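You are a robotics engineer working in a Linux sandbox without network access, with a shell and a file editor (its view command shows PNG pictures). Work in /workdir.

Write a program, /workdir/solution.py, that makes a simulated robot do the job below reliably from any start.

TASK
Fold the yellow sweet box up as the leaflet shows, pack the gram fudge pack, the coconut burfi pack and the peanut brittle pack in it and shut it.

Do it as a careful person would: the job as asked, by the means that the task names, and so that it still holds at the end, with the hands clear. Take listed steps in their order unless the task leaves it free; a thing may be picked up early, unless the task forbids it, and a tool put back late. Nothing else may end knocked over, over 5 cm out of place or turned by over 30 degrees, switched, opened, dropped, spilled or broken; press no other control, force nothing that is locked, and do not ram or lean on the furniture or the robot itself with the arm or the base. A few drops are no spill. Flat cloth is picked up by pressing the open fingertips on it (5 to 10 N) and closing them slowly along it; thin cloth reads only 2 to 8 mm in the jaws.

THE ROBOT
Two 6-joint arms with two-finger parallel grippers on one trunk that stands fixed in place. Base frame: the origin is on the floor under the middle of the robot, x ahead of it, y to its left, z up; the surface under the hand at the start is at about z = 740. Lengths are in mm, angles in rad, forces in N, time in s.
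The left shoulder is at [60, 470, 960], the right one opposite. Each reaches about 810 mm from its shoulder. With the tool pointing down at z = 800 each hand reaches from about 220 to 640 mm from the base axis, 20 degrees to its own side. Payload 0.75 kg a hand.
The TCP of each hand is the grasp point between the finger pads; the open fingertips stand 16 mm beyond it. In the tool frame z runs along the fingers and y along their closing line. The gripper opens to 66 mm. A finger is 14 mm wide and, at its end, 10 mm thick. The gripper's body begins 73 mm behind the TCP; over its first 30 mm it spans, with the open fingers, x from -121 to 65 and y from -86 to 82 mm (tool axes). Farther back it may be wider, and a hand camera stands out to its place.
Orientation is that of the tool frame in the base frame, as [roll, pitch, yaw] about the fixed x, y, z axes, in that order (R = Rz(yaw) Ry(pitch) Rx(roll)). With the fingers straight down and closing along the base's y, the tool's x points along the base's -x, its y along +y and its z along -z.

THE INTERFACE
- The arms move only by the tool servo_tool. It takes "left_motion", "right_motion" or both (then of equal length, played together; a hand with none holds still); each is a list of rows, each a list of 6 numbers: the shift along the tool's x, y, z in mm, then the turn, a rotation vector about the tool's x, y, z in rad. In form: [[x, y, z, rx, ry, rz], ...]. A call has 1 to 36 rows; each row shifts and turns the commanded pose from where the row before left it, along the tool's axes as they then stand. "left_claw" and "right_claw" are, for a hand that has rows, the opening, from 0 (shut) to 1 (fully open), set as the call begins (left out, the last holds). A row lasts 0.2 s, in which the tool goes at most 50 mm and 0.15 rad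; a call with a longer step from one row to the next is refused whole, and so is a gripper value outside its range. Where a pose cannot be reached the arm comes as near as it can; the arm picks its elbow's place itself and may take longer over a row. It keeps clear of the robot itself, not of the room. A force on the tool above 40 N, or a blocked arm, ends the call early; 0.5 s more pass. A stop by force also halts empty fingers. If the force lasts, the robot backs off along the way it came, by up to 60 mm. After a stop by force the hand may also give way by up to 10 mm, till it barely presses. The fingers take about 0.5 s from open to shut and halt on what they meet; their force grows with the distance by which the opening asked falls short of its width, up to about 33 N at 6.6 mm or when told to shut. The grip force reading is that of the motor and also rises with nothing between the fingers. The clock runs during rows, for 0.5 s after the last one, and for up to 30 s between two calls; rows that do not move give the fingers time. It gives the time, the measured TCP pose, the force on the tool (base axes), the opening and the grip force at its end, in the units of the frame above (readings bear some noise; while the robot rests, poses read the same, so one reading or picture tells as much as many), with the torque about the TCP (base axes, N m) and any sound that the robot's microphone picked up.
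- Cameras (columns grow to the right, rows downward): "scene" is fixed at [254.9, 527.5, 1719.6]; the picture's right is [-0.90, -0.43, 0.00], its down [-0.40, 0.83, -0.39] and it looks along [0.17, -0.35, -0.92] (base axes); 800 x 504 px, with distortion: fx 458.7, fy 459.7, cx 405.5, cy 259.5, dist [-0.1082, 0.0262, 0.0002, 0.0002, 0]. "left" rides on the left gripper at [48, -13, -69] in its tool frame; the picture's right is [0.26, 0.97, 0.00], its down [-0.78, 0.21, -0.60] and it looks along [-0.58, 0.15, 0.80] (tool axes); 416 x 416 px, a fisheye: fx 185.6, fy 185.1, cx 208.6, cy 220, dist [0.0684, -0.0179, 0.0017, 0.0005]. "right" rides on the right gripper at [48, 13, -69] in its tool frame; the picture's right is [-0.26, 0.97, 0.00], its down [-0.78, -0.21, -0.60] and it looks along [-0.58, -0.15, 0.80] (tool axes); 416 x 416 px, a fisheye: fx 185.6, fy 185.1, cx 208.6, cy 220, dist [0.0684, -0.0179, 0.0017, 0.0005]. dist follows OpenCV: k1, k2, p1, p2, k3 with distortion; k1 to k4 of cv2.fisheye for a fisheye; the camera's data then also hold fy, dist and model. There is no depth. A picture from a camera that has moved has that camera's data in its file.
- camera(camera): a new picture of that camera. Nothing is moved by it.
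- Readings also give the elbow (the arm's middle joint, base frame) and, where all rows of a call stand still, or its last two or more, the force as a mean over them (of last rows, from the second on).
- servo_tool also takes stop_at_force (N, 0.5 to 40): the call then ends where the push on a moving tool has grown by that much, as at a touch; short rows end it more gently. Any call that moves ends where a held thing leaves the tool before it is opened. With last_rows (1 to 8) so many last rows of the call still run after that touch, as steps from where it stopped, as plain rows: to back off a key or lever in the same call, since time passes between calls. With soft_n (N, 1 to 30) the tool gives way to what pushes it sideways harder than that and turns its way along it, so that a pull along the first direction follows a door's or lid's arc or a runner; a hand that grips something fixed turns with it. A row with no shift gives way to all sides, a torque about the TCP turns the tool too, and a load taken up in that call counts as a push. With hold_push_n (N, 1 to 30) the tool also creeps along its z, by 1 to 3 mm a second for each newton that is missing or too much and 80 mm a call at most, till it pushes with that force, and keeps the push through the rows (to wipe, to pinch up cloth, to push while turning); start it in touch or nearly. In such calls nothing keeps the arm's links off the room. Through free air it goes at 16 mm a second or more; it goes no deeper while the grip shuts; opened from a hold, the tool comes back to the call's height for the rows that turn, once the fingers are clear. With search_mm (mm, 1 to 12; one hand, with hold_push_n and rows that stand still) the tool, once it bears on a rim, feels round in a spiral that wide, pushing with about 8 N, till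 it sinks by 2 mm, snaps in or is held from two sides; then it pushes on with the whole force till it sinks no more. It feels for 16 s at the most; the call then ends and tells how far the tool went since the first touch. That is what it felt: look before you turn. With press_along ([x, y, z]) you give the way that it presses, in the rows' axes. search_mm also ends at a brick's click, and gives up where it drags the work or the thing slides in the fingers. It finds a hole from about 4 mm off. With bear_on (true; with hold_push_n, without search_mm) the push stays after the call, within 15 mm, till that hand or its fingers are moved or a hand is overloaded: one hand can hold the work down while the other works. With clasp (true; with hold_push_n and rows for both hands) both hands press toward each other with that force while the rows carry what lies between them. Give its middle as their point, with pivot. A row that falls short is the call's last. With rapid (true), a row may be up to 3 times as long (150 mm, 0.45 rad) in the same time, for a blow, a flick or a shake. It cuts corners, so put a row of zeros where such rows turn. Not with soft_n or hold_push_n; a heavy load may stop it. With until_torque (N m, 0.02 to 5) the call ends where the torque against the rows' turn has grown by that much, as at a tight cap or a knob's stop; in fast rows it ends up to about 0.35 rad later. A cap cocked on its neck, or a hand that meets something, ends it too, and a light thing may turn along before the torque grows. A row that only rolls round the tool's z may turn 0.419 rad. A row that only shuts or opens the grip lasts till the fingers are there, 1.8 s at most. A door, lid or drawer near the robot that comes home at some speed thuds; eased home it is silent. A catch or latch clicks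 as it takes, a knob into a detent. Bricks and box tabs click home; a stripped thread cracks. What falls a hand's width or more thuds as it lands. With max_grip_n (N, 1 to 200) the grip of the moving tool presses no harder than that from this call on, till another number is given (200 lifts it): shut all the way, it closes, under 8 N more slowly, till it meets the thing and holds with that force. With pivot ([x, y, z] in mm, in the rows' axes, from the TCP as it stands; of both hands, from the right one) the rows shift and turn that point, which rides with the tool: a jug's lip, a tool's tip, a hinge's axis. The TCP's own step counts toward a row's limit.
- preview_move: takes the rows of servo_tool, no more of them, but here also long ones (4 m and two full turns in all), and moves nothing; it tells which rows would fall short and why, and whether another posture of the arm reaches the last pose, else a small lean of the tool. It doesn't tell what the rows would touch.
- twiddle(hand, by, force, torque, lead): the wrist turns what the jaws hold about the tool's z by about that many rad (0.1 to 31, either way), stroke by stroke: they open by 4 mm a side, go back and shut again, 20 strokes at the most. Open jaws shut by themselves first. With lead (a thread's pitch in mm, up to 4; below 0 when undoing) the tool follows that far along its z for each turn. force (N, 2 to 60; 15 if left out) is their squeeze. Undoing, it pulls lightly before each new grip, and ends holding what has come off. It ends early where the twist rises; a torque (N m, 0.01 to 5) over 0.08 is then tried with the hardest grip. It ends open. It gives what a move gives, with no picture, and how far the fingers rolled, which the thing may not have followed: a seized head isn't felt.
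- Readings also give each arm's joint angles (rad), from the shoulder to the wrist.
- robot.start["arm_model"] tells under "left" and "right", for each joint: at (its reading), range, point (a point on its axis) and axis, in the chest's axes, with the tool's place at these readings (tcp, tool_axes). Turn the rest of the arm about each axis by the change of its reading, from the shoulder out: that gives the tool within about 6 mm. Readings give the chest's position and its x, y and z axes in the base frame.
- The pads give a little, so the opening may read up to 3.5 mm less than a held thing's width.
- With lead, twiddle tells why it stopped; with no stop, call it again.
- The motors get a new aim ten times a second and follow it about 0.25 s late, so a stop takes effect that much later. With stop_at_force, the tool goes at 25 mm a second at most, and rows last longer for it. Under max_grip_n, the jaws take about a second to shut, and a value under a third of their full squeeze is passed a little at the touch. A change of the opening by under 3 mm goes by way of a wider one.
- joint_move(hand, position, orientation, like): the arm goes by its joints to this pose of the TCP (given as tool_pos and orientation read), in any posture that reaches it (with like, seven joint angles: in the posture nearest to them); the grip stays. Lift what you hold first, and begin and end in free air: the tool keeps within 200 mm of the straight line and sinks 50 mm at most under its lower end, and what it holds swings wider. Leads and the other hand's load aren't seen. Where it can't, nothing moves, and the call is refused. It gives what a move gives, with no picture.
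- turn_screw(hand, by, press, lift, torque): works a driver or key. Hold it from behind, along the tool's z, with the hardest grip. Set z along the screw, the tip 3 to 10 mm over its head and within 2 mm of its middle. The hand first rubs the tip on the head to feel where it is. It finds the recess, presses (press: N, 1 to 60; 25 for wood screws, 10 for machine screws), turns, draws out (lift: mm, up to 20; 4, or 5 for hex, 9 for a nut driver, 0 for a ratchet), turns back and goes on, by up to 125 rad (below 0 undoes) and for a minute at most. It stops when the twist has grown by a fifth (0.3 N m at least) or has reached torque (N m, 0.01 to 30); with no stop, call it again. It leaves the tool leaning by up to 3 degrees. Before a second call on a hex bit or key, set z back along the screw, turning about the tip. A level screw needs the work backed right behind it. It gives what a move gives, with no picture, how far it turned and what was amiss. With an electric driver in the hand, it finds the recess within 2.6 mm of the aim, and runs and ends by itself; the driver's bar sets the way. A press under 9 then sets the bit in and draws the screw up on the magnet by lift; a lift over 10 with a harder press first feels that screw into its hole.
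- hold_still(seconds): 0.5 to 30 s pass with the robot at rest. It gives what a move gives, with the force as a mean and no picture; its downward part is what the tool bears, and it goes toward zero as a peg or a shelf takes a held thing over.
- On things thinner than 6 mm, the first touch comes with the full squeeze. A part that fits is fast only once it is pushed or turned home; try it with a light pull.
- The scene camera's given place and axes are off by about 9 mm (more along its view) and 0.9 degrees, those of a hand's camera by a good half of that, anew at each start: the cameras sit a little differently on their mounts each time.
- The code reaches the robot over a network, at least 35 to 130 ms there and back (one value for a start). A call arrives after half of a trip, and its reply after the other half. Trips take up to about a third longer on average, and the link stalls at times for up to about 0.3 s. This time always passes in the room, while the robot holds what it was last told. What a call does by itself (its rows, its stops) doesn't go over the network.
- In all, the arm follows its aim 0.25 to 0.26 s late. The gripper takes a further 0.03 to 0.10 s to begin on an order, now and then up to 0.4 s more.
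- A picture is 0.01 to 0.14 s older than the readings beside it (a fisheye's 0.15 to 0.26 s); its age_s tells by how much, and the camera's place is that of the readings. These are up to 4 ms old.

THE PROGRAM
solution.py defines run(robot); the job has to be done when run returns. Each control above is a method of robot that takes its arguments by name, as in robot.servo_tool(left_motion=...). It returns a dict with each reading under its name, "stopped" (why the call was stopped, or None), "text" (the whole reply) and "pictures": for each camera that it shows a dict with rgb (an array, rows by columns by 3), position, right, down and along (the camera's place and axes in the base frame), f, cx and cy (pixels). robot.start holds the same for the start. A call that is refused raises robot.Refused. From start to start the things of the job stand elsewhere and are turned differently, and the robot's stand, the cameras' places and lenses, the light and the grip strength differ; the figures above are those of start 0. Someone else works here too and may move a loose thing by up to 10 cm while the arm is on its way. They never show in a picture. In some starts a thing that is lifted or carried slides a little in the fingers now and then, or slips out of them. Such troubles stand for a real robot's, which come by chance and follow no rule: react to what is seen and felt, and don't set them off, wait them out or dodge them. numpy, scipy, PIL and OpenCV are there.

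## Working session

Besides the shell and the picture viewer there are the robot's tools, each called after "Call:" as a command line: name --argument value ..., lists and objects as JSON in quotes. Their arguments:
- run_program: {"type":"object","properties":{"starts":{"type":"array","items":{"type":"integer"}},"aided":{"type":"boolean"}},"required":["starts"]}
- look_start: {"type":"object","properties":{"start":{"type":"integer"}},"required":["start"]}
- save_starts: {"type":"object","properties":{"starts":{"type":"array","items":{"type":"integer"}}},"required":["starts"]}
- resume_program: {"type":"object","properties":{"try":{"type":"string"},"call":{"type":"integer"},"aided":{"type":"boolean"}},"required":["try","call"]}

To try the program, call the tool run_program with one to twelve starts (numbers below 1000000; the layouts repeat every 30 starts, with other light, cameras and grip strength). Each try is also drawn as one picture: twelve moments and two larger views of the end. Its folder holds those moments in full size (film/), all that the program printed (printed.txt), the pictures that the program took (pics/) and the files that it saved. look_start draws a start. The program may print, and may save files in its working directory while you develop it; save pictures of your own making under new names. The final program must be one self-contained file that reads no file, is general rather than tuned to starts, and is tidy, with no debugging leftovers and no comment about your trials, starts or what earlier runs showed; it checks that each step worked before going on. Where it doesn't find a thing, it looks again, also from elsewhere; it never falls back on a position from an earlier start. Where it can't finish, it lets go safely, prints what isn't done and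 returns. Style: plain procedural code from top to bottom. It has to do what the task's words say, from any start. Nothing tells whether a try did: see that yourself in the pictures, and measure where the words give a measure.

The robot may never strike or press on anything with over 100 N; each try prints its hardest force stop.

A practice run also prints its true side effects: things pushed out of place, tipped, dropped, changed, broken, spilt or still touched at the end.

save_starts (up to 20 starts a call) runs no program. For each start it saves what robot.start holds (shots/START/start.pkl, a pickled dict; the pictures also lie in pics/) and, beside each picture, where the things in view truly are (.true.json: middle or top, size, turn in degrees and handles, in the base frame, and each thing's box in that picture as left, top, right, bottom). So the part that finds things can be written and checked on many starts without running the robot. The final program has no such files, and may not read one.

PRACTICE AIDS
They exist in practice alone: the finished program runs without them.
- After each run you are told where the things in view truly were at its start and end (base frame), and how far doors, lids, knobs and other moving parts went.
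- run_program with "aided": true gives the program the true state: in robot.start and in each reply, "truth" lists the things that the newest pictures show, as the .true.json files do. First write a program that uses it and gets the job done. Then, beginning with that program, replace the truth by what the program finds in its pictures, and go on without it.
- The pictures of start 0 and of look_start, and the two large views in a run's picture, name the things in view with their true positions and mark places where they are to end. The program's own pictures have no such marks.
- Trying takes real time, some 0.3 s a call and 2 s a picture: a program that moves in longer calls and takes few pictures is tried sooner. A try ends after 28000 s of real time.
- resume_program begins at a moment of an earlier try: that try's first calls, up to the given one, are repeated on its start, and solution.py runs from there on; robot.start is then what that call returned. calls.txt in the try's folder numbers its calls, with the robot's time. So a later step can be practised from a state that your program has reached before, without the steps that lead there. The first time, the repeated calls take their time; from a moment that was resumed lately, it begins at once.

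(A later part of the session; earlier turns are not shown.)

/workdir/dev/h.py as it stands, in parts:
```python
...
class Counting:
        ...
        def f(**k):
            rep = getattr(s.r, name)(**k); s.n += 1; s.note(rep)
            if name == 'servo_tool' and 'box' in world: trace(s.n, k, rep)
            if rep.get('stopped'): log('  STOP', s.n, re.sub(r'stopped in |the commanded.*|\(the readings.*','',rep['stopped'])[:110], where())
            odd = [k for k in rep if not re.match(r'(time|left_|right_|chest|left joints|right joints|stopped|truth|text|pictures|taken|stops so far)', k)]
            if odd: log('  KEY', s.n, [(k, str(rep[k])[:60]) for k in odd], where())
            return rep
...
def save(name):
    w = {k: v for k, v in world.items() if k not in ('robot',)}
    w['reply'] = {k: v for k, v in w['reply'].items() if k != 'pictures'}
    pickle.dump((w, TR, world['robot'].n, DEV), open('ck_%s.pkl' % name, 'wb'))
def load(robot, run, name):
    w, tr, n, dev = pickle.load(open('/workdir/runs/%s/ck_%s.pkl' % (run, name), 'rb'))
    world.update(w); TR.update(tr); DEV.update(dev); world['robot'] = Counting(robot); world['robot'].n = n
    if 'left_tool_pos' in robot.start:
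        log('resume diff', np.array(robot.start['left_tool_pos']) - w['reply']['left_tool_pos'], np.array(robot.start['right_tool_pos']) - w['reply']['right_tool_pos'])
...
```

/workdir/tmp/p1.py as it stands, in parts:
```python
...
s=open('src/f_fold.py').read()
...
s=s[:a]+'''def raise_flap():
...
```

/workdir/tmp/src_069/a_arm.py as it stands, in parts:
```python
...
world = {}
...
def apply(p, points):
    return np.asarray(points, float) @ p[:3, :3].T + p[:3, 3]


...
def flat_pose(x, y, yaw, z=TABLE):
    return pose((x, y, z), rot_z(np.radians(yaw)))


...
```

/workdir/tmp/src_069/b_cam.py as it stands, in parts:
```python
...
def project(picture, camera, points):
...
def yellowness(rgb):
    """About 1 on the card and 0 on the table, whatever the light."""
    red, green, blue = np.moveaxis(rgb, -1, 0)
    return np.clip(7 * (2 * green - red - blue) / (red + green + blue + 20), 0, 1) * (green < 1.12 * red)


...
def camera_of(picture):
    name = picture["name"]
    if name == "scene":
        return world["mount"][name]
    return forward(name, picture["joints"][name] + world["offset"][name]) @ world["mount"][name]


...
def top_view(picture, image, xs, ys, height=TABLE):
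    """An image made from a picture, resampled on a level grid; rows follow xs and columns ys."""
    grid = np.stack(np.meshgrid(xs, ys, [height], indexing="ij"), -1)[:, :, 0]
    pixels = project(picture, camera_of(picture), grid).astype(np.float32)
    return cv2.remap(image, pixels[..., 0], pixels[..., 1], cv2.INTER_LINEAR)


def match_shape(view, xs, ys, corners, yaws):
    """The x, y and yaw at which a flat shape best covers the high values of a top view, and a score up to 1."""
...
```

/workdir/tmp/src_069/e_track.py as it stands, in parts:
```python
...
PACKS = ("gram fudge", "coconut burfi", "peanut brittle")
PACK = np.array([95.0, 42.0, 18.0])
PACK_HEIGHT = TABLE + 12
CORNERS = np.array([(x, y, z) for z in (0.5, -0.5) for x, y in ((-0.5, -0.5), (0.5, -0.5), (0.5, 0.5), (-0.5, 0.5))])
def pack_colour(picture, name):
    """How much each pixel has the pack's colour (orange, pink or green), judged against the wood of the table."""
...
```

```bash
cd /workdir; cat src/g_pack.py; grep -A30 -E "^2[0-9] .*carry_box" runs/069_start24/log.txt | tail -32 | cut -c1-200
```

```text
# ---------------------------------------------------------------- packing

HOLD = 56.0
PLATFORM_EDGE, PLATFORM_TOP = 202.0, 845.0
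HAND_BODY = np.array([(x, s * y, z) for s in (-1, 1) for x, y, z in (
    (20, 86, -73), (-20, 86, -73), (65, 30, -70), (65, 30, -105), (-121, 25, -75), (-121, 25, -130), (30, 35, -200))])


def pack_grasp(tilt=0, shift=22, skew=0, side=0):
    """The tool pose on a pack, in the pack's frame; the hand leans along the pack, and a little across it if it must."""
    axes = rotation(leaning(skew, 90) * np.radians(side)) @ tool_axes(leaning(skew, tilt), leaning(skew + 90, 90))
    return tool_at((shift, 0, -4 + HOLD / 2 * abs(sind(side))), axes, (7, 0, TIP))


def both_ways(pack):
    return pack, pack @ pose(axes=rot_z(np.pi))


def within_reach(hand, grasp, room=0.04):
    """Whether a hand can come to a grasp and leave it, its body clear of platform, box and leaflet."""
    way = [grasp, raised(grasp, 60), *between(grasp, grasp @ pose((0, 0, -90)), 3)]
    body = np.vstack([apply(p, HAND_BODY) for p in way])
    on_platform = (body[:, 0] < PLATFORM_EDGE) & (body[:, 2] < PLATFORM_TOP)
    in_box = np.all(np.abs(apply(inverse(world["box"]), body)) < (112, 78, 88), axis=1)
    return not np.any(on_platform | in_box) and leaflet_gap(body) > 10 and room_in_joints(hand, way) > room


def upright_ways(pack):
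    """The ways round in which the left hand can take a pack upright."""
    return [way for way in both_ways(pack) if within_reach("left", way @ pack_grasp())]


def rest_place(hand):
    """Where a hand waits on its way between the tray and the box."""
    return downward(hand, apply(world["box"], (150, -130, 220)) if hand == "left" else PARK[hand])


def holding(hand):
    return PACK[2] - 6 < gap(hand) < PACK[1] + 6


def take(hand, name, pack, grasp):
    """Goes to a pack, looks where it is by now, takes it and lifts it. Returns whether it is in the jaws."""
    swing(hand, rest_place(hand))
    swing(hand, pack @ grasp @ pose((0, 0, -90)), grip=HOLD + 4)
    world["packs"][name] = seen = find_pack([look(hand)], name, pack)
    if seen is None or np.linalg.norm((seen - pack)[:2, 3]) > 25:
        return False
    goal = max(both_ways(seen), key=lambda p: p[:, 0] @ pack[:, 0]) @ grasp
    if not within_reach(hand, goal, 0):
        return False
    move(hand, goal @ pose((0, 0, -35)))
    settle(hand)
    if move(hand, goal, step=8):
        set_grip(hand, 0)
    move(hand, raised(goal, 60), step=15, carrying=True)
    world["packs"][name] = None
    return holding(hand)


def plan_handover(name, spots):
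    """The hand and the least slanted grasp that can take a pack to a spot where the left hand can take it upright."""
    options = sorted(((tilt / 48 + abs(side) / 4 + abs(skew) / 10 - shift / 24, tilt, shift, skew, side)
                      for tilt in range(0, 49, 6) for shift in (0, -12, -24)
                      for skew in (0, -15, 15) for side in (0, -6, 6, -12, 12)))
    for (_, tilt, shift, skew, side), hand, pack in product(options, HANDS, both_ways(world["packs"][name])):
        grasp, level = pack_grasp(tilt, shift, skew, side), pack_grasp(tilt, shift)
        for spot, turn in product(spots, (0, 25, 45)) if within_reach(hand, pack @ grasp, 0.02) else ():
            there = flat_pose(*spot, heading_from(hand, spot) + turn, TABLE + PACK[2] / 2)
            if within_reach(hand, there @ level, 0.02) and upright_ways(there):
                return hand, pack, grasp, there, there @ level
    raise Trouble(f"the {name} pack lies out of reach")


def bring_nearer(name, spots):
    hand, pack, grasp, there, release = plan_handover(name, spots)
    if take(hand, name, pack, grasp) and swing(hand, raised(release, 60), carrying=True):
        move(hand, raised(release, 15))
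        settle(hand)
        move(hand, release, step=5)
        set_grip(hand, HOLD + 4)
        move(hand, release @ pose((0, 0, -90)))
        world["packs"][name] = there
    swing(hand, rest_place(hand), grip=OPENING)


def in_slot(slot, x, y, height):
    """The tool pose that holds a pack over the box's floor, leaning away from the side wall and the lid."""
    lean = rot_y(np.radians(-15 * slot)) @ rot_z(-np.pi / 2)
    return world["box"] @ pose((x, y, CARD + PACK[2] / 2 + height), lean) @ pack_grasp(-4)


def lower_pack(name, slot):
    """Looks how the pack sits in the jaws and sets it down, with room left for the tuck flap at the front wall."""
    picture = look("left")
    y = np.clip(lengthwise_shift([picture], [pack_colour(picture, name)], true_pose("left") @ inverse(pack_grasp())), -18, 14)
    others = [(inverse(world["box"]) @ pack)[0, 3] for pack in world["packs"].values() if lies_in_box(pack)]
    x = 51 * slot if slot else np.clip(sum(others) / 2, -10, 10)
    move("left", in_slot(0, 0, y, 85))
    settle("left")
    move("left", in_slot(slot, x - 21 * slot, y, 50), in_slot(slot, x - 4 * slot, y + 3, 28), step=12)
    settle("left")
    move("left", in_slot(slot, x, y + 4, 8 if slot else 17), step=5)
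    set_grip("left", PACK[1] + 8)
    move("left", in_slot(slot, x - 9 * slot, y, 40), in_slot(0, 0, -3, 100), step=12)


def put_in(name, slot):
    """Puts a pack in the box on the left (-1), on the right (1) or between the two. Returns False if it is too far."""
    above = in_slot(0, 0, -3, 100)
    aside = pose(apply(world["box"], (40, -90, 150)), above[:3, :3])
    packs = upright_ways(world["packs"][name])
    if not packs:
        return False
    pack = min(packs, key=lambda p: np.abs(joints_for("left", p @ pack_grasp()) - joints_for("left", above)).max())
    if take("left", name, pack, pack_grasp()):
        swing("left", aside)
        move("left", above)
        if holding("left"):
            lower_pack(name, slot)
        move("left", aside)
    else:
        swing("left", rest_place("left"), grip=OPENING)
    return True


def lies_in_box(pack):
    return pack is not None and np.all(np.abs((inverse(world["box"]) @ pack)[:2, 3]) < (88, 52))


# ---------------------------------------------------------------- shutting

def bend_tuck(peak=105):
    """Takes the tuck flap by its edge and folds it square; the spring left in it will hold the lid shut."""
    now = angle("tuck")

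    def grasp(a):
        return folded(crease("tuck"), a) @ tool_at((48, 0, 0), tool_axes((-1, 0, 0), -UP), (0, 0, 7))

    move("left", raised(aimed_pose("left"), 100))
    swing("left", grasp(now) @ pose((0, 0, -55)), grip=46)
    settle("left")
    move("left", grasp(now), step=8)
    set_grip("left", 0)
    if gap("left") > 0.9:
        move("left", *map(grasp, np.linspace(now, peak, 22)))
        pause(3)
        move("left", *map(grasp, np.linspace(peak, 58, 9)))
    set_grip("left", 46)
    move("left", aimed_pose("left") @ pose((0, 0, -90)))
    observe(tuck=46, lid=3)


def shut_lid(bent=114):
    """One finger bends the tuck flap in, the other lies on the lid, and together they lead both into the box."""
    frame = crease("lid", 0, back=90)
    frame[:3, 3] = crease("lid")[:3, 3]
    start = angle("lid") + angle("back") - 90

    def on_tuck(lid, tuck):
        return apply(folded(folded(np.eye(4), lid) @ pose((119.8, 0, 0)), tuck), (43, 0, -CARD / 2))

    def fork(point, lean, width):
        axes = rot_y(-np.radians(lean)) @ tool_axes((-1, 0, 0), (0, 0, -1))
        return frame @ tool_at(point, axes, (0, -width / 2, TIP))

    closed = fork((CARD / 2, 0, 62 + OPENING + 8), 0, OPENING)
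    if start < 68:
        way = [fork(on_tuck(start, a) + (PAD * max(0, cosd(a)), 0, 0), 0, OPENING)
               for a in np.linspace(angle("tuck"), bent, 12)]
        move("left", raised(aimed_pose("left"), 80))
        swing("left", raised(way[0], 45), grip=OPENING)
        move("left", raised(way[0], 15))
        settle("left")
        move("left", *way, step=6)
        for lid in np.linspace(start, 72, 9):
            lean = np.interp(lid, (min(start, 50), 58, 72), (0, 20, 30))
            point = on_tuck(lid, bent)
            width = (apply(inverse(folded(np.eye(4), lid)), point)[2] + CARD / 2) / cosd(lid - lean)
            move("left", fork(point, lean, width), grip=width, step=8)
    else:
        swing("left", raised(closed, 70), grip=OPENING)
    move("left", raised(closed, 12), grip=OPENING, step=6)
    move("left", raised(closed, -3), step=4)
    press("left", -4 * UP, (0, OPENING / 2, TIP))
    pause(10)
    let_up("left", 90)
    observe(lid=90, tuck=90)
27 c644 t1185 carry_box (360 206 65) f=86 b=85 lw=91 rbe=-39 A 0.97 ERR 1 1 0
28 c658 t1205 hold_box (359 204 65) f=86 b=86 lid=-4 lw=86 rbe=-39 A 0.98 ERR -0 0 -0 lt=88/96 lw=86/92
29 c673 t1255 fold_in (360 204 65) f=86 b=88 lw=84 rbe=89 A 0.98 ERR 1 0 0 lt=88/96 li=90/84 lw=84/92
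30 c687 t1302 fold_in (362 201 63) f=86 b=87 lw=84 rfe=100 rbe=90 A 0.98 ERR 0 0 -0 lt=88/96 li=90/84 lw=84/92
31 c707 t1337 lift_flap (362 197 63) f=86 b=87 lw=84 ri=26 rfe=100 rbe=89 A 0.98 ERR 1 0 0 lt=87/95 li=90/84 lw=84/92
32 c722 t1383 raise_flap (362 197 63) f=86 b=87 lw=85 ro=40 ri=34 rfe=100 rbe=90 A 0.97 ERR 1 -1 -0 lt=87/96 li=90/84 lw=85/92
33 c747 t1428 crease_wall_top (361 196 63) f=86 b=86 lw=90 ro=49 rt=44 ri=38 rfe=97 rbe=90 A 0.97 ERR -0 -0 -0 lt=87/96 li=90/84 ri=38/29
  STOP 758 row 2 (left hand): the held thing left the tool;  fold_side>roll_side
  KEY 769 [('heard', 'click, click')] fold_side>roll_side>press
34 c780 t1484 roll_side (360 193 62) f=87 b=86 lw=91 ro=89 rt=82 ri=96 rfe=96 rbe=98 A 0.98 ERR 0 0 -0 lt=87/96 li=90/84 rfe=96/90
35 c796 t1512 seat_side (360 193 63) f=86 b=86 lw=89 ro=89 rt=90 ri=89 rfe=99 rbe=98 A 0.98 ERR 1 -0 0 lt=87/96 li=90/84 rfe=99/90
36 c811 t1562 fold_in (360 192 63) f=86 b=89 lw=90 rw=92 A 0.98 ERR -0 -1 -0 lt=87/96 li=90/84
37 c834 t1616 carry_box (402 337 -65) f=88 b=91 lw=92 rw=89 A 0.98 ERR 0 1 -0 lt=87/96 li=90/84
  pack04 c838 take gram None 
38 c847 t1650 pack_box (402 337 -65) f=88 b=91 lw=92 rw=89 A 0.98 ERR 0 1 0 lt=87/96 li=90/84
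  pack05 c847 pack_box gram None 
  pack06 c855 find_packs gram (451 13 174) ERR 2 3 1 z 753 tilt 0
  pack07 c859 take gram None 
39 c868 t1693 pack_box (401 337 -65) f=88 b=91 lid=-3 lw=92 rw=91 A 0.97 ERR -0 1 0 lt=87/96 li=90/84
  pack08 c868 pack_box gram None 
  pack09 c876 find_packs gram (451 13 174) ERR 2 3 1 z 753 tilt 0
  pack10 c880 take gram None 
40 c889 t1735 pack_box (402 337 -65) f=88 b=91 lw=92 rw=89 A 0.98 ERR -0 1 0 lt=87/96 li=90/84
  pack11 c889 pack_box gram None 
  pack12 c897 find_packs gram (451 13 174) ERR 2 3 1 z 753 tilt 0
  pack13 c901 take gram None 
41 c910 t1777 pack_box (401 337 -65) f=88 b=91 lid=-3 lw=92 rw=90 A 0.98 ERR -0 1 0 lt=87/96 li=90/84
  pack14 c910 pack_box gram None 
  pack15 c918 find_packs gram (451 13 174) ERR 2 3 1 z 753 tilt 0
  pack16 c922 take gram None 
42 c931 t1819 pack_box (401 337 -65) f=88 b=91 lid=-4 lw=93 rw=89 A 0.98 ERR -0 1 0 lt=88/96 li=90/84
```

```bash
cd /workdir; sed -n 175,314p src/e_track.py; cat dev/pk.py; cat dev/pkall.py
```

```text
def search_box(pictures, state):
    """Looks for the box all round the place where it should have been."""
    shifts = np.stack(np.meshgrid(*[np.arange(-120, 121, 40)] * 2, np.arange(-180, 180, 20)), -1).reshape(-1, 3)
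    states = sorted((np.r_[state[:3] + shift, state[3:]] for shift in shifts), key=lambda s: -likeness(pictures, s, False))
    states = [climb(lambda s: likeness(pictures, s, False), s, (16, 5)) for s in states[:6]]
    return flat_pose(*max(states, key=lambda s: likeness(pictures, s))[:3])


def facing():
    """1 while the box's lid is away from the robot, -1 when the box is turned round."""
    return 1.0 if world["box"][0, 1] > 0 else -1.0


def named(part):
    """A panel's full name; without a side, that on the side of the left hand."""
    return part if part in PANELS else ("left " if facing() > 0 else "right ") + part


def angle(part):
    return world["fold"][named(part)]


def viewpoint(x, y, z, inward, lidward):
    """The left hand over a point of the box, given as if the box's left side faced it, and tilted by two angles."""
    yaw = np.clip(wrap(yaw_of(world["box"]) + 90 * (1 - facing())), -118, -62)
    frame = flat_pose(*np.clip(world["box"][:2, 3], (300, 150), (490, 440)), yaw)
    along = (np.tan(np.radians(inward)), facing() * np.tan(np.radians(lidward)), -1)
    q = joints_for("left", frame @ tool_at((x, facing() * y, z), tool_axes(along, (0, -1, 0))))
    q[5] += 2 * np.pi * (q[5] < -2)
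    return forward("left", np.clip(q, JOINT_LOW + 0.12, JOINT_HIGH - 0.12))


def stand_by():
    swing("left", viewpoint(-85, -75, 200, 0, 15), grip=OPENING)


def look_round(higher):
    """Pictures of the box from above and from its side."""
    flat = angle("back") < 30
    stand_by()
    pictures = []
    for p in (viewpoint(-70, 40 if flat else -75, 205 + higher, 8, 17), viewpoint(-205, 110 if flat else 20, 180 + higher, 33, 0)):
        swing("left", p, grip=OPENING)
        pictures.append(add_evidence(look("left")))
    stand_by()
    realign()
    return pictures


def observe(**expected):
    """Looks at the box and notes its place and angles. Names the creases just worked on and their expected angles."""
    worked = {named(name.replace("_", " ")): a for name, a in expected.items()}
    world["locked"] -= set(worked)
    before = dict(world["fold"])
    world["fold"].update(worked)
    for higher in (0, 40, 70):
        pictures, box = look_round(higher), world["box"]
        state = track(pictures, box, before, worked)
        if agreement(pictures, state) < 0.8:
            other = track(pictures, search_box(pictures, state), before, worked)
            state = max(state, other, key=lambda s: agreement(pictures, s))
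        if agreement(pictures, state) > 0.6:
            world.update(box=flat_pose(*state[:3]), fold=dict(zip(CREASES, state[3:])))
            if agreement(pictures, state) > 0.75 and np.linalg.norm((world["box"] - box)[:2, 3]) < 60:
                return pictures
    raise Trouble("the box is no longer recognised")


# ---------------------------------------------------------------- finding the packs

PACKS = ("gram fudge", "coconut burfi", "peanut brittle")
PACK = np.array([95.0, 42.0, 18.0])
PACK_HEIGHT = TABLE + 12
CORNERS = np.array([(x, y, z) for z in (0.5, -0.5) for x, y in ((-0.5, -0.5), (0.5, -0.5), (0.5, 0.5), (-0.5, 0.5))])


def pack_colour(picture, name):
    """How much each pixel has the pack's colour (orange, pink or green), judged against the wood of the table."""
    def chroma(rgb):
        return np.log((rgb[..., ::2] + 10) / (rgb[..., 1:2] + 10))

    table = top_view(picture, picture["smooth"], np.arange(280, 620, 8.0), np.arange(-220, 560, 8.0))
    wood = table[(table[..., 0] > 80) & (yellowness(table) < 0.3) & (table[..., 0] > 1.25 * table[..., 2])]
    if len(wood) < 50:
        return np.zeros_like(picture["bright"])
    red, blue = np.moveaxis(chroma(picture["smooth"]) - np.median(chroma(wood), 0), -1, 0)
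    colour = {"gram fudge": np.minimum((red - 0.04) / 0.12, (-blue - 0.05) / 0.2) * (picture["yellow"] < 0.45),
              "coconut burfi": np.minimum((red + blue - 0.15) / 0.25, (blue - 0.1) / 0.1),
              "peanut brittle": np.minimum((-red - 0.27) / 0.15, (0.2 - blue) / 0.1)}[name]
    return cv2.morphologyEx(np.clip(colour, 0, 1) * (picture["bright"] > 45), cv2.MORPH_CLOSE, np.ones((3, 3)))


def pack_fit(pictures, colours, pack, on_outline=6.0):
    """How much of its colour a pack's outline encloses, and how sharply the colour ends there."""
    total = 0.0
    for picture, colour in zip(pictures, colours):
        hull = cv2.convexHull(np.float32(project(picture, camera_of(picture), apply(pack, CORNERS * PACK))))[:, 0]
        mask = cv2.fillConvexPoly(np.zeros(colour.shape, np.uint8), np.int32(16 * hull), 255, cv2.LINE_AA, 4)
        total += np.vdot(mask, colour) / 255
        for a, b in zip(hull, np.roll(hull, -1, 0)):
            line, out = np.linspace(a, b, 20), 2 * unit(b - a)[::-1] * (1, -1)
            total += on_outline * np.linalg.norm(b - a) * (sample(colour, line - out) - sample(colour, line + out)).mean()
    return total


def lengthwise_shift(pictures, colours, pack):
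    """How far along its length the pack lies from where it is thought to be."""
    shifts = sorted(range(-24, 25, 2), key=abs)
    return max(shifts, key=lambda shift: pack_fit(pictures, colours, pack @ pose((shift, 0, 0))))


def find_pack(pictures, name, near=None):
    """Searches the table, or the part of it near a pose, for a pack. Returns its pose, or None."""
    colours = [pack_colour(picture, name) for picture in pictures]
    xs, ys = np.arange(180, 740, 3.0), np.arange(-330, 620, 3.0)
    if near is not None:
        xs, ys = near[:2, 3:] + np.arange(-150, 150, 3.0)
    view = sum(top_view(p, np.dstack([colour, np.float32((p["bright"] > 75) & (p["yellow"] < 0.45))]), xs, ys, PACK_HEIGHT + 5)
               for p, colour in zip(pictures, colours))
    *place, score = match_shape(view[..., 0] / np.maximum(view[..., 1], 1.3), xs, ys, (CORNERS * PACK)[:4, :2], range(0, 180, 10))
    if score < 0.2:
        return None
    place = climb(lambda s: pack_fit(pictures, colours, flat_pose(*s, PACK_HEIGHT), 0), np.array(place), (4, 2))
    place[:2] += lengthwise_shift(pictures, colours, flat_pose(*place, PACK_HEIGHT)) * np.array([cosd(place[2]), sind(place[2])])
    return flat_pose(*climb(lambda s: pack_fit(pictures, colours, flat_pose(*s, PACK_HEIGHT)), place, (2, 1)), PACK_HEIGHT)


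def find_packs(names):
    """Looks over the table, from one place after another, until these packs are found."""
    pictures = [look("scene")]
    for hand, positions in (("right", [(380, -150, 1000), (450, -260, 1000)]), ("left", [(340, 170, 1040), (330, 400, 1080)])):
        for position in positions:
            swing(hand, downward(hand, position, 18 * (hand == "right")), grip=OPENING)
            pictures.append(look(hand))
        if hand == "right":
            park(hand)
        found = {name: find_pack(pictures, name) for name in names}
        if all(pack is not None for pack in found.values()):
            return found
    raise Trouble("a pack was not found")
import sys; exec(open('/workdir/dev/off.py').read())
from PIL import Image
tiles=[]
for a in sys.argv[1:]:
    r,k=a.split(':'); o=pickle.load(open('/workdir/runs/%s/pk_%s.pkl'%(r,k),'rb')); world.update(o['cal'])
    p=o['pics'][0]; rgb=cv2.GaussianBlur(p['rgb'].astype(np.float32),(0,0),0.7); p.update(smooth=rgb,bright=rgb.max(-1),yellow=yellowness(rgb))
    im=np.ascontiguousarray(p['rgb']); c=pack_colour(p,o['name']); f=find_pack([p],o['name'],o['near'])
    t=o['truth']; T=o['bias']@flat_pose(*t['centre'][:2],t['yaw'],t['centre'][2]); print(a,(f-T)[:2,3])
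    for P,col in ((f,(255,0,0)),(T,(0,255,0))):
        for q in project(p,camera_of(p),apply(P,CORNERS*PACK)): cv2.circle(im,tuple(int(v) for v in q),1,col,-1)
    tiles.append(np.vstack([im[60:330],np.dstack([np.uint8(255*c[60:330])]*3)]))
Image.fromarray(np.hstack(tiles)).save('/workdir/tmp/v.png')
import sys,os; exec(open('/workdir/dev/off.py').read())
from multiprocessing import Pool
def one(f):
    o=pickle.load(open(f,'rb')); world.update(o['cal'])
    if o['truth'] is None or o['bias'] is None or o['found'] is None: return
    if o.get('box') is not None: world.update(box=o['box'],fold=o['fold'])
    for p in o['pics']:
        rgb=cv2.GaussianBlur(p['rgb'].astype(np.float32),(0,0),0.7); p.update(smooth=rgb,bright=rgb.max(-1),yellow=yellowness(rgb))
    t=o['truth']; T=o['bias']@flat_pose(*t['centre'][:2],t['yaw'],t['centre'][2])
    g=find_pack(o['pics'],o['name'],o['near'])
    if g is None: return f,len(o['pics']),np.full(3,99.),np.zeros(3)
    e=lambda q:np.r_[(inverse(T)@q)[:2,3],wrap(2*(yaw_of(q)-yaw_of(T)))/2]
    return f,len(o['pics']),e(g),e(o['found'])
if __name__=='__main__':
    cv2.setNumThreads(1)
    fs=sorted(sum((glob.glob('/workdir/runs/%s_start*/pk_*.pkl'%r) for r in sys.argv[1:]),[]))
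    R=[r for r in Pool(os.cpu_count()).map(one,fs) if r]
    for n in (1,2,3):
        S=[r for r in R if min(r[1],3)==n]
        print(n,len(S),'new rms',np.sqrt(np.mean([r[2]**2 for r in S],0)),'old',np.sqrt(np.mean([r[3]**2 for r in S],0)))
    for r in R:
        if np.abs(r[2]).max()>4.5: print(r[0][14:],r[1],r[2],r[3])
```

```bash
cd /workdir; cat > dev/pk2.py <<'E'
import sys; exec(open('/workdir/dev/off.py').read())
from PIL import Image
tiles=[]
for a in sys.argv[1:]:
    r,k=a.split(':'); o=pickle.load(open('/workdir/runs/%s/pk_%s.pkl'%(r,k),'rb')); world.update(o['cal'])
    p=o['pics'][0]; rgb=cv2.GaussianBlur(p['rgb'].astype(np.float32),(0,0),0.7); p.update(smooth=rgb,bright=rgb.max(-1),yellow=yellowness(rgb))
    im=np.ascontiguousarray(p['rgb']); c=pack_colour(p,o['name'])
    table = top_view(p, p["smooth"], np.arange(280, 620, 8.0), np.arange(-220, 560, 8.0))
    wood = table[(table[..., 0] > 80) & (yellowness(table) < 0.3) & (table[..., 0] > 1.25 * table[..., 2])]
    t=o['truth']; T=o['bias']@flat_pose(*t['centre'][:2],t['yaw'],t['centre'][2])
    q=project(p,camera_of(p),apply(T,np.array([(35,0,9),(-35,0,9),(35,14,9),(-35,-14,9)]))).astype(int)
    print(a,len(wood),np.median(wood,0),[(rgb[v,u].round(),p['yellow'][v,u].round(2)) for u,v in q])
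    tiles.append(np.vstack([im,np.dstack([np.uint8(255*c)]*3),np.dstack([np.uint8(255*np.clip(p['yellow'],0,1))]*3)]))
Image.fromarray(np.hstack(tiles)).save('/workdir/tmp/v.png')
E
python3 dev/pk2.py 069_start24:04 069_start24:07 069_start22:04; grep -n "def yellowness" -A8 src/*.py
```

```text
069_start24:04 1348 [165.71 126.    92.77] [(array([237., 175., 133.], dtype=float32), np.float32(0.0)), (array([224., 150.,  74.], dtype=float32), np.float32(0.03)), (array([239., 199., 173.], dtype=float32), np.float32(0.0)), (array([230., 191., 105.], dtype=float32), np.float32(0.59))]
069_start24:07 1360 [167.57 127.44  93.94] [(array([243., 181., 137.], dtype=float32), np.float32(0.0)), (array([228., 148.,  70.], dtype=float32), np.float32(0.0)), (array([246., 203., 175.], dtype=float32), np.float32(0.0)), (array([235., 196., 108.], dtype=float32), np.float32(0.61))]
069_start22:04 2129 [172.55 127.45  90.1 ] [(array([206., 120.,  67.], dtype=float32), np.float32(0.0)), (array([220., 123.,  38.], dtype=float32), np.float32(0.0)), (array([198., 127.,  75.], dtype=float32), np.float32(0.0)), (array([235., 185.,  89.], dtype=float32), np.float32(0.61))]
src/b_cam.py:32:def yellowness(rgb):
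src/b_cam.py-33-    """About 1 on the card and 0 on the table, whatever the light."""
src/b_cam.py-34-    red, green, blue = np.moveaxis(rgb, -1, 0)
src/b_cam.py-35-    return np.clip(7 * (2 * green - red - blue) / (red + green + blue + 20), 0, 1) * (green < 1.12 * red)
src/b_cam.py-36-
src/b_cam.py-37-
src/b_cam.py-38-def card_votes(rgb):
src/b_cam.py-39-    """1 on the card, -1 on what is clearly not card, 0 on the dark robot."""
src/b_cam.py-40-    return np.where(yellowness(rgb) > 0.45, 1, np.where(rgb.max(-1) > 80, -1, 0)).astype(np.float32)
```

View /workdir/tmp/v.png

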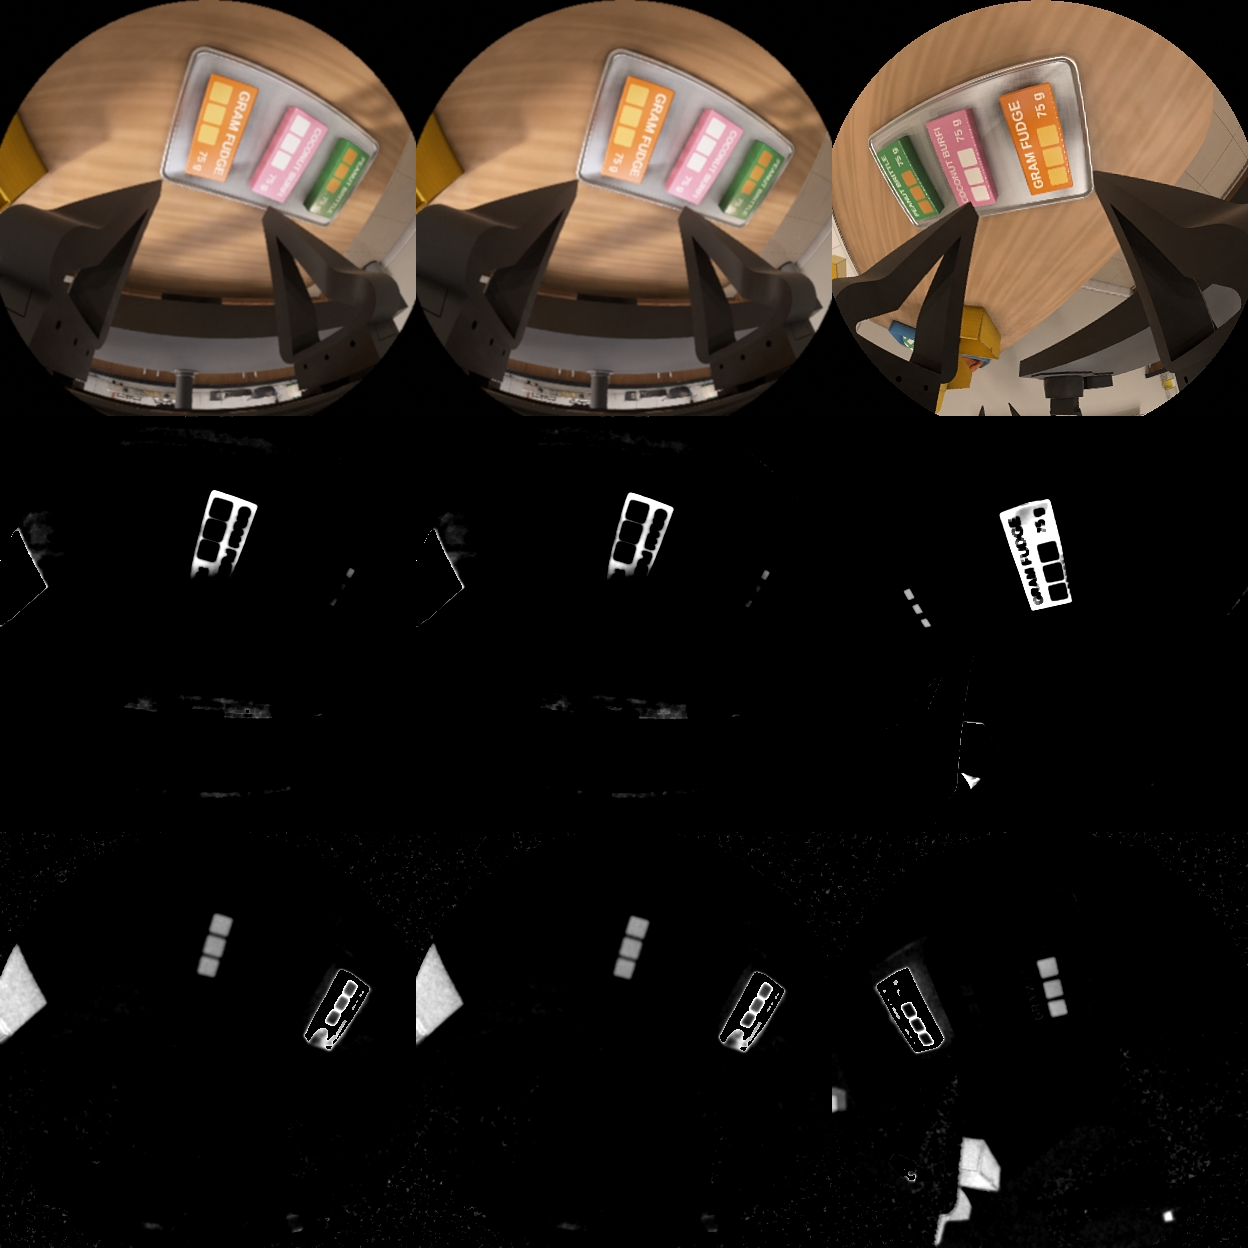

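```bash
cd /workdir; cat dev/off.py; grep -n "def match_shape" -A22 src/*.py; cat > dev/pksc.py <<'E'
import sys,os; exec(open('/workdir/dev/off.py').read())
from multiprocessing import Pool
def one(f):
    o=pickle.load(open(f,'rb')); world.update(o['cal'])
    if o['truth'] is None or o['bias'] is None: return
    if o.get('box') is not None: world.update(box=o['box'],fold=o['fold'])
    for p in o['pics']:
        rgb=cv2.GaussianBlur(p['rgb'].astype(np.float32),(0,0),0.7); p.update(smooth=rgb,bright=rgb.max(-1),yellow=yellowness(rgb))
    t=o['truth']; T=o['bias']@flat_pose(*t['centre'][:2],t['yaw'],t['centre'][2])
    pictures,name,near=o['pics'],o['name'],o['near']
    colours = [pack_colour(picture, name) for picture in pictures]
    xs, ys = np.arange(180, 740, 3.0), np.arange(-330, 620, 3.0)
    if near is not None:
        xs, ys = near[:2, 3:] + np.arange(-150, 150, 3.0)
    view = sum(top_view(p, np.dstack([colour, np.float32((p["bright"] > 75) & (p["yellow"] < 0.45))]), xs, ys, PACK_HEIGHT + 5)
               for p, colour in zip(pictures, colours))
    v=view[..., 0] / np.maximum(view[..., 1], 1.3)
    *place, score = match_shape(v, xs, ys, (CORNERS * PACK)[:4, :2], range(0, 180, 10))
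    X,Y=np.meshgrid(xs,ys,indexing='ij') if v.shape[0]==len(xs) and v.shape[0]!=v.shape[1] else np.meshgrid(xs,ys)
    best=[]
    for XX,YY in ((X,Y),(X.T,Y.T)) if v.shape[0]==v.shape[1] else ((X,Y),):
        v2=v*(np.hypot(XX-T[0,3],YY-T[1,3])>65)
        best.append(match_shape(np.float32(v2), xs, ys, (CORNERS * PACK)[:4, :2], range(0, 180, 10))[-1])
    return f[14:],name,len(pictures),score,min(best),np.hypot(*(np.array(place[:2])-T[:2,3]))
if __name__=='__main__':
    cv2.setNumThreads(1)
    fs=sorted(sum((glob.glob('/workdir/runs/%s_start*/pk_*.pkl'%r) for r in sys.argv[1:]),[]))
    R=[r for r in Pool(os.cpu_count()).map(one,fs) if r]
    for name in PACKS:
        for n in (1,2,3):
            S=[r for r in R if r[1]==name and min(r[2],3)==n]
            G=[r for r in S if r[5]<30]
            print(name,n,len(S),'true scores',np.round(sorted(r[3] for r in G)[:6],2)*100,'false',np.round(sorted(r[4] for r in S)[-4:],2)*100, 'missed',[(r[0],round(r[3],2)) for r in S if r[5]>=30][:3])
E
python3 dev/pksc.py 064 069 061
```

```text
"""offline helpers: exec the sources with a nominal robot"""
import glob, pickle, numpy as np
src=''.join(open(f).read() for f in sorted(glob.glob('/workdir/src/[a-y]_*.py')))
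exec(src)
np.set_printoptions(precision=2, suppress=True, linewidth=200)
w,tr,n=pickle.load(open('/workdir/runs/010_start0/ck_cal.pkl','rb')); world.update(w)
world['fold']={k:0.0 for k in PANELS}
def grid(x,y,z): return np.array(np.meshgrid(x,y,z)).reshape(3,-1).T
def body(hand, g=66):
    sy=-13 if hand=='left' else 13
    pts={'rail':grid([-20,20],np.linspace(-86,86,9),[-103,-73]),'fish':grid([40,65],[sy-20,sy,sy+20],[-105,-70]),'d405':grid([-121,-90,-60],[-25,0,25],[-130,-100,-75]),
         'motor':grid([-30,30],[-35,35],[-230,-200,-160,-120])}
    return pts
def clear(hand,p):
    """lowest height over table / platform of hand parts"""
    out={}
    for k,v in body(hand).items():
        P=apply(p,v); h=P[:,2]-np.where(P[:,0]<190,833,740); out[k]=int(h.min())
    return out
def show(hand, poses, tag=''):
    for p in poses:
        q=joints_for(hand,p); print(tag,'q',q,'tcp',p[:3,3].round(),'room %.2f'%room_in_joints(hand,[p]),clear(hand,p))
world.setdefault('spot',{h:np.zeros(3) for h in HANDS}); world.setdefault('pinned',{})
src/b_cam.py:91:def match_shape(view, xs, ys, corners, yaws):
src/b_cam.py-92-    """The x, y and yaw at which a flat shape best covers the high values of a top view, and a score up to 1."""
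src/b_cam.py-93-    cell = xs[1] - xs[0]
src/b_cam.py-94-    half, best = int(np.linalg.norm(corners, axis=1).max() / cell) + 5, (0, 0, 0, -1)
src/b_cam.py-95-    for yaw in yaws:
src/b_cam.py-96-        turned = corners @ rot_z(np.radians(yaw))[:2, :2].T / cell + half
src/b_cam.py-97-        shape = cv2.fillPoly(np.zeros((2 * half + 1, 2 * half + 1), np.float32),
src/b_cam.py-98-                             [np.round(turned[:, ::-1]).astype(np.int32)], 1)
src/b_cam.py-99-        template = 2 * shape - cv2.dilate(shape, np.ones((9, 9)))
src/b_cam.py-100-        scores = cv2.matchTemplate(np.pad(view, half), template, cv2.TM_CCORR) / shape.sum()
src/b_cam.py-101-        row, column = np.unravel_index(scores.argmax(), scores.shape)
src/b_cam.py-102-        best = max(best, (xs[row], ys[column], yaw, scores.max()), key=lambda b: b[3])
src/b_cam.py-103-    return best
src/b_cam.py-104-
src/b_cam.py-105-
src/b_cam.py-106-def climb(score, state, steps):
src/b_cam.py-107-    """Changes a state's x, y and yaw in ever smaller steps for as long as the score grows."""
src/b_cam.py-108-    best = score(state)
src/b_cam.py-109-    for size in steps:
src/b_cam.py-110-        moves = [sign * size * axis for axis in np.eye(len(state))[:3] * [[1], [1], [0.5]] for sign in (1, -1)]
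src/b_cam.py-111-        for _ in range(15):
src/b_cam.py-112-            value, k = max((score(state + move), k) for k, move in enumerate(moves))
src/b_cam.py-113-            if value <= best:
gram fudge 1 40 true scores [17. 17. 17. 17. 17. 17.] false [8. 9. 9. 9.] missed []
gram fudge 2 25 true scores [45. 45. 46. 47. 48. 49.] false [ 8.  9. 10. 10.] missed [('061_start18/pk_05.pkl', np.float32(0.07)), ('069_start24/pk_05.pkl', np.float32(0.04)), ('069_start24/pk_08.pkl', np.float32(0.04))]
gram fudge 3 40 true scores [36. 42. 43. 45. 48. 48.] false [ 9. 10. 17. 19.] missed []
coconut burfi 1 36 true scores [21. 26. 32. 40. 45. 45.] false [0. 1. 2. 3.] missed []
coconut burfi 2 20 true scores [48. 50. 50. 50. 51. 51.] false [0. 0. 0. 0.] missed [('061_start16/pk_09.pkl', np.float32(0.0)), ('069_start12/pk_09.pkl', np.float32(0.0)), ('069_start27/pk_08.pkl', np.float32(0.0))]
coconut burfi 3 35 true scores [32. 44. 49. 50. 51. 52.] false [2. 2. 2. 4.] missed []
peanut brittle 1 31 true scores [42. 43. 44. 44. 45. 47.] false [0. 0. 0. 1.] missed []
peanut brittle 2 18 true scores [47. 52. 53. 53. 54. 54.] false [0. 0. 0. 0.] missed [('069_start22/pk_12.pkl', np.float32(0.0))]
peanut brittle 3 33 true scores [53. 59. 59. 60. 61. 62.] false [3. 3. 4. 4.] missed []
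```

```bash
cd /workdir; for s in 12 27 22 20; do echo == $s; awk '/carry_box/{n++} n>=2' runs/069_start$s/log.txt | sed -E 's/ (lt|li|lw|rt|ri|rfe)=[0-9]+\/[0-9]+//g' | cut -c1-150; done
```

```text
== 12
35 c801 t1483 carry_box (400 343 -65) f=87 b=91 lid=-4 lw=95 rw=93 A 0.97 ERR 0 1 -0
  pack04 c805 take gram (467 -54 94) ERR -1 1 -1 z 753 tilt 0
  pack05 c825 take gram (320 76 64) ERR -1 -0 -1 z 749 tilt 0
  held c836 2 true [ 1.5  0.2 -3. ]
36 c854 t1565 pack_box (396 346 -68) f=87 b=91 lid=-4 lw=95 rw=93 A 0.93 ERR 0 2 -1
  pack06 c854 pack_box gram (381 394 22) ERR -0 -0 -1 z 751 tilt 0
  pack07 c858 take coconut (391 -59 90) ERR -2 0 -1 z 753 tilt 0
  pack08 c877 take coconut (321 82 64) ERR -0 0 -0 z 749 tilt 0
  STOP 884 row 4 (left hand): the held thing left the tool;  pack_box>put_in>take
37 c893 t1625 pack_box (395 346 -68) f=88 b=91 lid=-3 lw=95 rw=93 A 0.93 ERR -0 1 -1
  pack09 c893 pack_box coconut None 
  pack10 c901 find_packs coconut (313 70 64) ERR -1 -0 -0 z 749 tilt 0
  pack11 c905 take coconut (313 70 64) ERR -1 -0 -1 z 749 tilt 0
  held c916 0 true [-0.2 -0.2 -1.6]
38 c937 t1689 pack_box (396 345 -68) f=88 b=90 lw=95 rw=92 A 0.88 ERR 1 1 -1
  pack12 c937 pack_box coconut (420 299 23) ERR 1 -2 -0 z 751 tilt 0
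  pack13 c941 take peanut (316 -64 94) ERR -3 -0 -1 z 753 tilt 0
  held c951 2 true [ 1.1 -0.1  1.9]
39 c969 t1753 pack_box (396 345 -68) f=88 b=90 lw=95 rw=92 A 0.84 ERR 0 1 -1
  pack14 c969 pack_box peanut (400 346 24) ERR 0 -0 0 z 751 tilt 0
40 c989 t1804 bend_tuck (433 359 -68) f=87 b=90 lid=5 t=44 lw=95 rw=92 A 0.81 ERR -0 1 -0
41 c1019 t1868 shut_lid (417 353 -69) f=87 b=88 lid=89 t=98 lw=94 rw=92 A 0.98 ERR 0 2 -1 t=98/89
42 c1034 t1912 shut_lid (417 353 -69) f=94 b=88 lid=93 t=95 lw=94 rw=92 A 0.95 ERR -0 2 -1 f=94/85 t=95/85
END c1042 t1928 f=85 b=88 lid=94 t=85 lo=90 lt=95 li=84 lfe=90 lbe=90 lw=93 ro=90 rt=93 ri=87 rfe=90 rbe=90 rw=91 | box [420, 352, 741] yaw -68 tilt 0
== 27
32 c713 t1445 carry_box (402 342 -64) f=87 b=89 lw=89 rw=94 A 0.97 ERR 1 2 -1 rw=94/88
  pack04 c717 take gram (571 -91 74) ERR -2 4 -0 z 753 tilt 0
  pack05 c736 take gram (318 58 63) ERR -2 2 -1 z 749 tilt 0
  held c747 0 true [-0.8  0.1 -3. ]
33 c768 t1532 pack_box (399 344 -66) f=87 b=89 lid=-4 lw=90 rw=90 A 0.93 ERR 1 2 -1
  pack06 c768 pack_box gram (382 392 23) ERR -1 1 -1 z 751 tilt 0
  pack07 c772 take coconut (500 -70 69) ERR -1 1 -0 z 753 tilt 0
  STOP 780 row 16 (right hand): the held thing left the tool;  pack_box>bring_nearer>swing
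34 c789 t1570 pack_box (399 344 -66) f=87 b=89 lid=-4 lw=89 rw=92 A 0.92 ERR 1 2 -1
  pack08 c789 pack_box coconut None 
  pack09 c797 find_packs coconut (412 10 -8) ERR 1 13 15 z 767 tilt 23
  pack10 c801 take coconut (408 -8 150) ERR -3 -5 -8 z 767 tilt 23
  held c812 -4 true [ 2.5 -3.4 15. ]
35 c833 t1642 pack_box (399 343 -66) f=87 b=90 lid=-4 lw=90 rw=92 A 0.87 ERR 1 2 -1
  pack11 c833 pack_box coconut (420 302 32) ERR 1 0 0 z 751 tilt 0
  pack12 c837 take peanut (426 -48 73) ERR -3 1 -0 z 753 tilt 0
  pack13 c857 take peanut (319 40 63) ERR -2 2 -0 z 749 tilt 0
  held c865 -4 true [-0.2  0.  -1.4]
36 c883 t1722 pack_box (399 343 -66) f=87 b=90 lid=-4 lw=90 rw=90 A 0.84 ERR 1 1 -1
  pack14 c883 pack_box peanut (398 348 28) ERR -0 1 -0 z 751 tilt 0
37 c903 t1773 bend_tuck (412 352 -66) f=88 b=88 t=-107 lw=90 rw=88 A 0.82 ERR -1 0 -1 t=-107/48
END c912 t1791 f=86 b=88 t=48 lo=90 lt=96 li=84 lfe=90 lbe=90 lw=88 ro=90 rt=94 ri=86 rfe=90 rbe=90 rw=87 | box [415, 352, 741] yaw -65 tilt 0
== 22
31 c677 t1329 carry_box (403 341 -65) f=87 b=91 lid=-4 lw=93 rw=87 A 0.98 ERR 2 0 -0
  pack04 c681 take gram (409 -129 128) ERR -1 -0 -0 z 753 tilt 0
  pack05 c701 take gram (317 38 63) ERR -1 0 -1 z 749 tilt 0
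  held c710 2 true [-0.1 -0.2 -3.5]
32 c730 t1413 pack_box (403 341 -66) f=86 b=91 lid=-4 lw=93 rw=91 A 0.94 ERR 4 1 0
  pack06 c730 pack_box gram (389 389 24) ERR 1 -1 1 z 751 tilt 0
  pack07 c734 take coconut (469 -85 124) ERR -1 0 0 z 753 tilt 0
  pack08 c753 take coconut (321 43 63) ERR -1 1 -1 z 749 tilt 0
  held c764 -10 true [-1.  -0.5 -9.7]
33 c783 t1496 pack_box (403 338 -65) f=86 b=92 lid=-4 lw=93 rw=91 A 0.89 ERR 3 1 0
  pack09 c783 pack_box coconut (425 284 26) ERR 3 -3 0 z 751 tilt 0
  pack10 c787 take peanut (527 -40 127) ERR -2 -0 -0 z 753 tilt 0
  pack11 c805 take peanut (340 59 149) ERR -0 -1 -0 z 749 tilt 0
34 c819 t1557 pack_box (403 338 -65) f=86 b=92 lid=-4 lw=93 rw=91 A 0.89 ERR 3 1 0
  pack12 c819 pack_box peanut None 
  pack13 c827 find_packs peanut (310 6 149) ERR -0 -0 -0 z 749 tilt 0
  pack14 c831 take peanut (311 5 148) ERR 0 -2 -1 z 749 tilt 0
  held c842 -8 true [-0.  -0.4 -6.4]
35 c862 t1622 pack_box (404 339 -65) f=85 b=93 lid=-5 lw=93 rw=91 A 0.86 ERR 4 2 0
  pack15 c862 pack_box peanut (403 336 26) ERR 2 1 -0 z 751 tilt 0
36 c883 t1674 bend_tuck (408 342 -64) f=87 b=91 t=53 lw=93 rw=91 A 0.83 ERR 2 1 -0
37 c913 t1739 shut_lid (407 342 -65) f=88 b=93 lid=88 t=94 lw=93 rw=91 A 0.97 ERR 2 1 -0
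END c921 t1756 f=85 b=91 lid=91 t=88 lo=90 lt=95 li=84 lfe=90 lbe=90 lw=92 ro=90 rt=93 ri=86 rfe=90 rbe=90 rw=90 | box [406, 341, 741] yaw -65 tilt 0
== 20
38 c878 t1637 carry_box (403 339 -65) f=89 b=91 lid=-5 lw=93 rw=91 A 0.96 ERR 1 0 0
  pack04 c882 take gram (347 -68 -2) ERR -3 2 -0 z 753 tilt 0
  pack05 c898 take gram (321 59 64) ERR 0 1 -0 z 749 tilt 0
  held c909 0 true [ 0.4 -0.1 -4. ]
39 c927 t1715 pack_box (399 341 -67) f=88 b=92 lid=-6 lw=92 rw=92 A 0.91 ERR 2 1 -0
  pack06 c927 pack_box gram (382 390 23) ERR -0 0 -0 z 751 tilt 0
  pack07 c931 take coconut (344 -144 172) ERR -1 1 -1 z 753 tilt 0
  pack08 c951 take coconut (323 62 64) ERR -1 0 -0 z 749 tilt 0
  held c960 0 true [ 1.9  0.3 -1.3]
40 c979 t1801 pack_box (401 340 -66) f=88 b=91 lid=-5 lw=93 rw=91 A 0.85 ERR 1 1 0
  pack09 c979 pack_box coconut (424 293 24) ERR 2 -2 0 z 751 tilt 0
  pack10 c983 take peanut (337 -218 -2) ERR -3 3 0 z 753 tilt 0
  pack11 c1003 take peanut (323 60 64) ERR -1 1 -0 z 749 tilt 0
  held c1014 0 true [-1.  -0.3 -5. ]
41 c1031 t1881 pack_box (400 340 -66) f=89 b=90 lid=-4 lw=93 rw=89 A 0.81 ERR 0 0 -0
  pack12 c1031 pack_box peanut (409 345 26) ERR 1 1 0 z 751 tilt 0
42 c1051 t1933 bend_tuck (433 356 -66) f=88 b=91 lid=4 t=44 lw=93 rw=88 A 0.79,0.79 ERR -0 -0 -0
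43 c1079 t2001 shut_lid (431 358 -68) f=86 b=93 lid=88 t=94 lw=93 rw=88 A 0.98 ERR 3 3 -1 t=94/88
END c1087 t2018 f=85 b=91 lid=91 t=88 lo=90 lt=95 li=84 lfe=90 lbe=90 lw=92 ro=90 rt=94 ri=86 rfe=90 rbe=90 rw=89 | box [431, 356, 741] yaw -67 tilt 0
```

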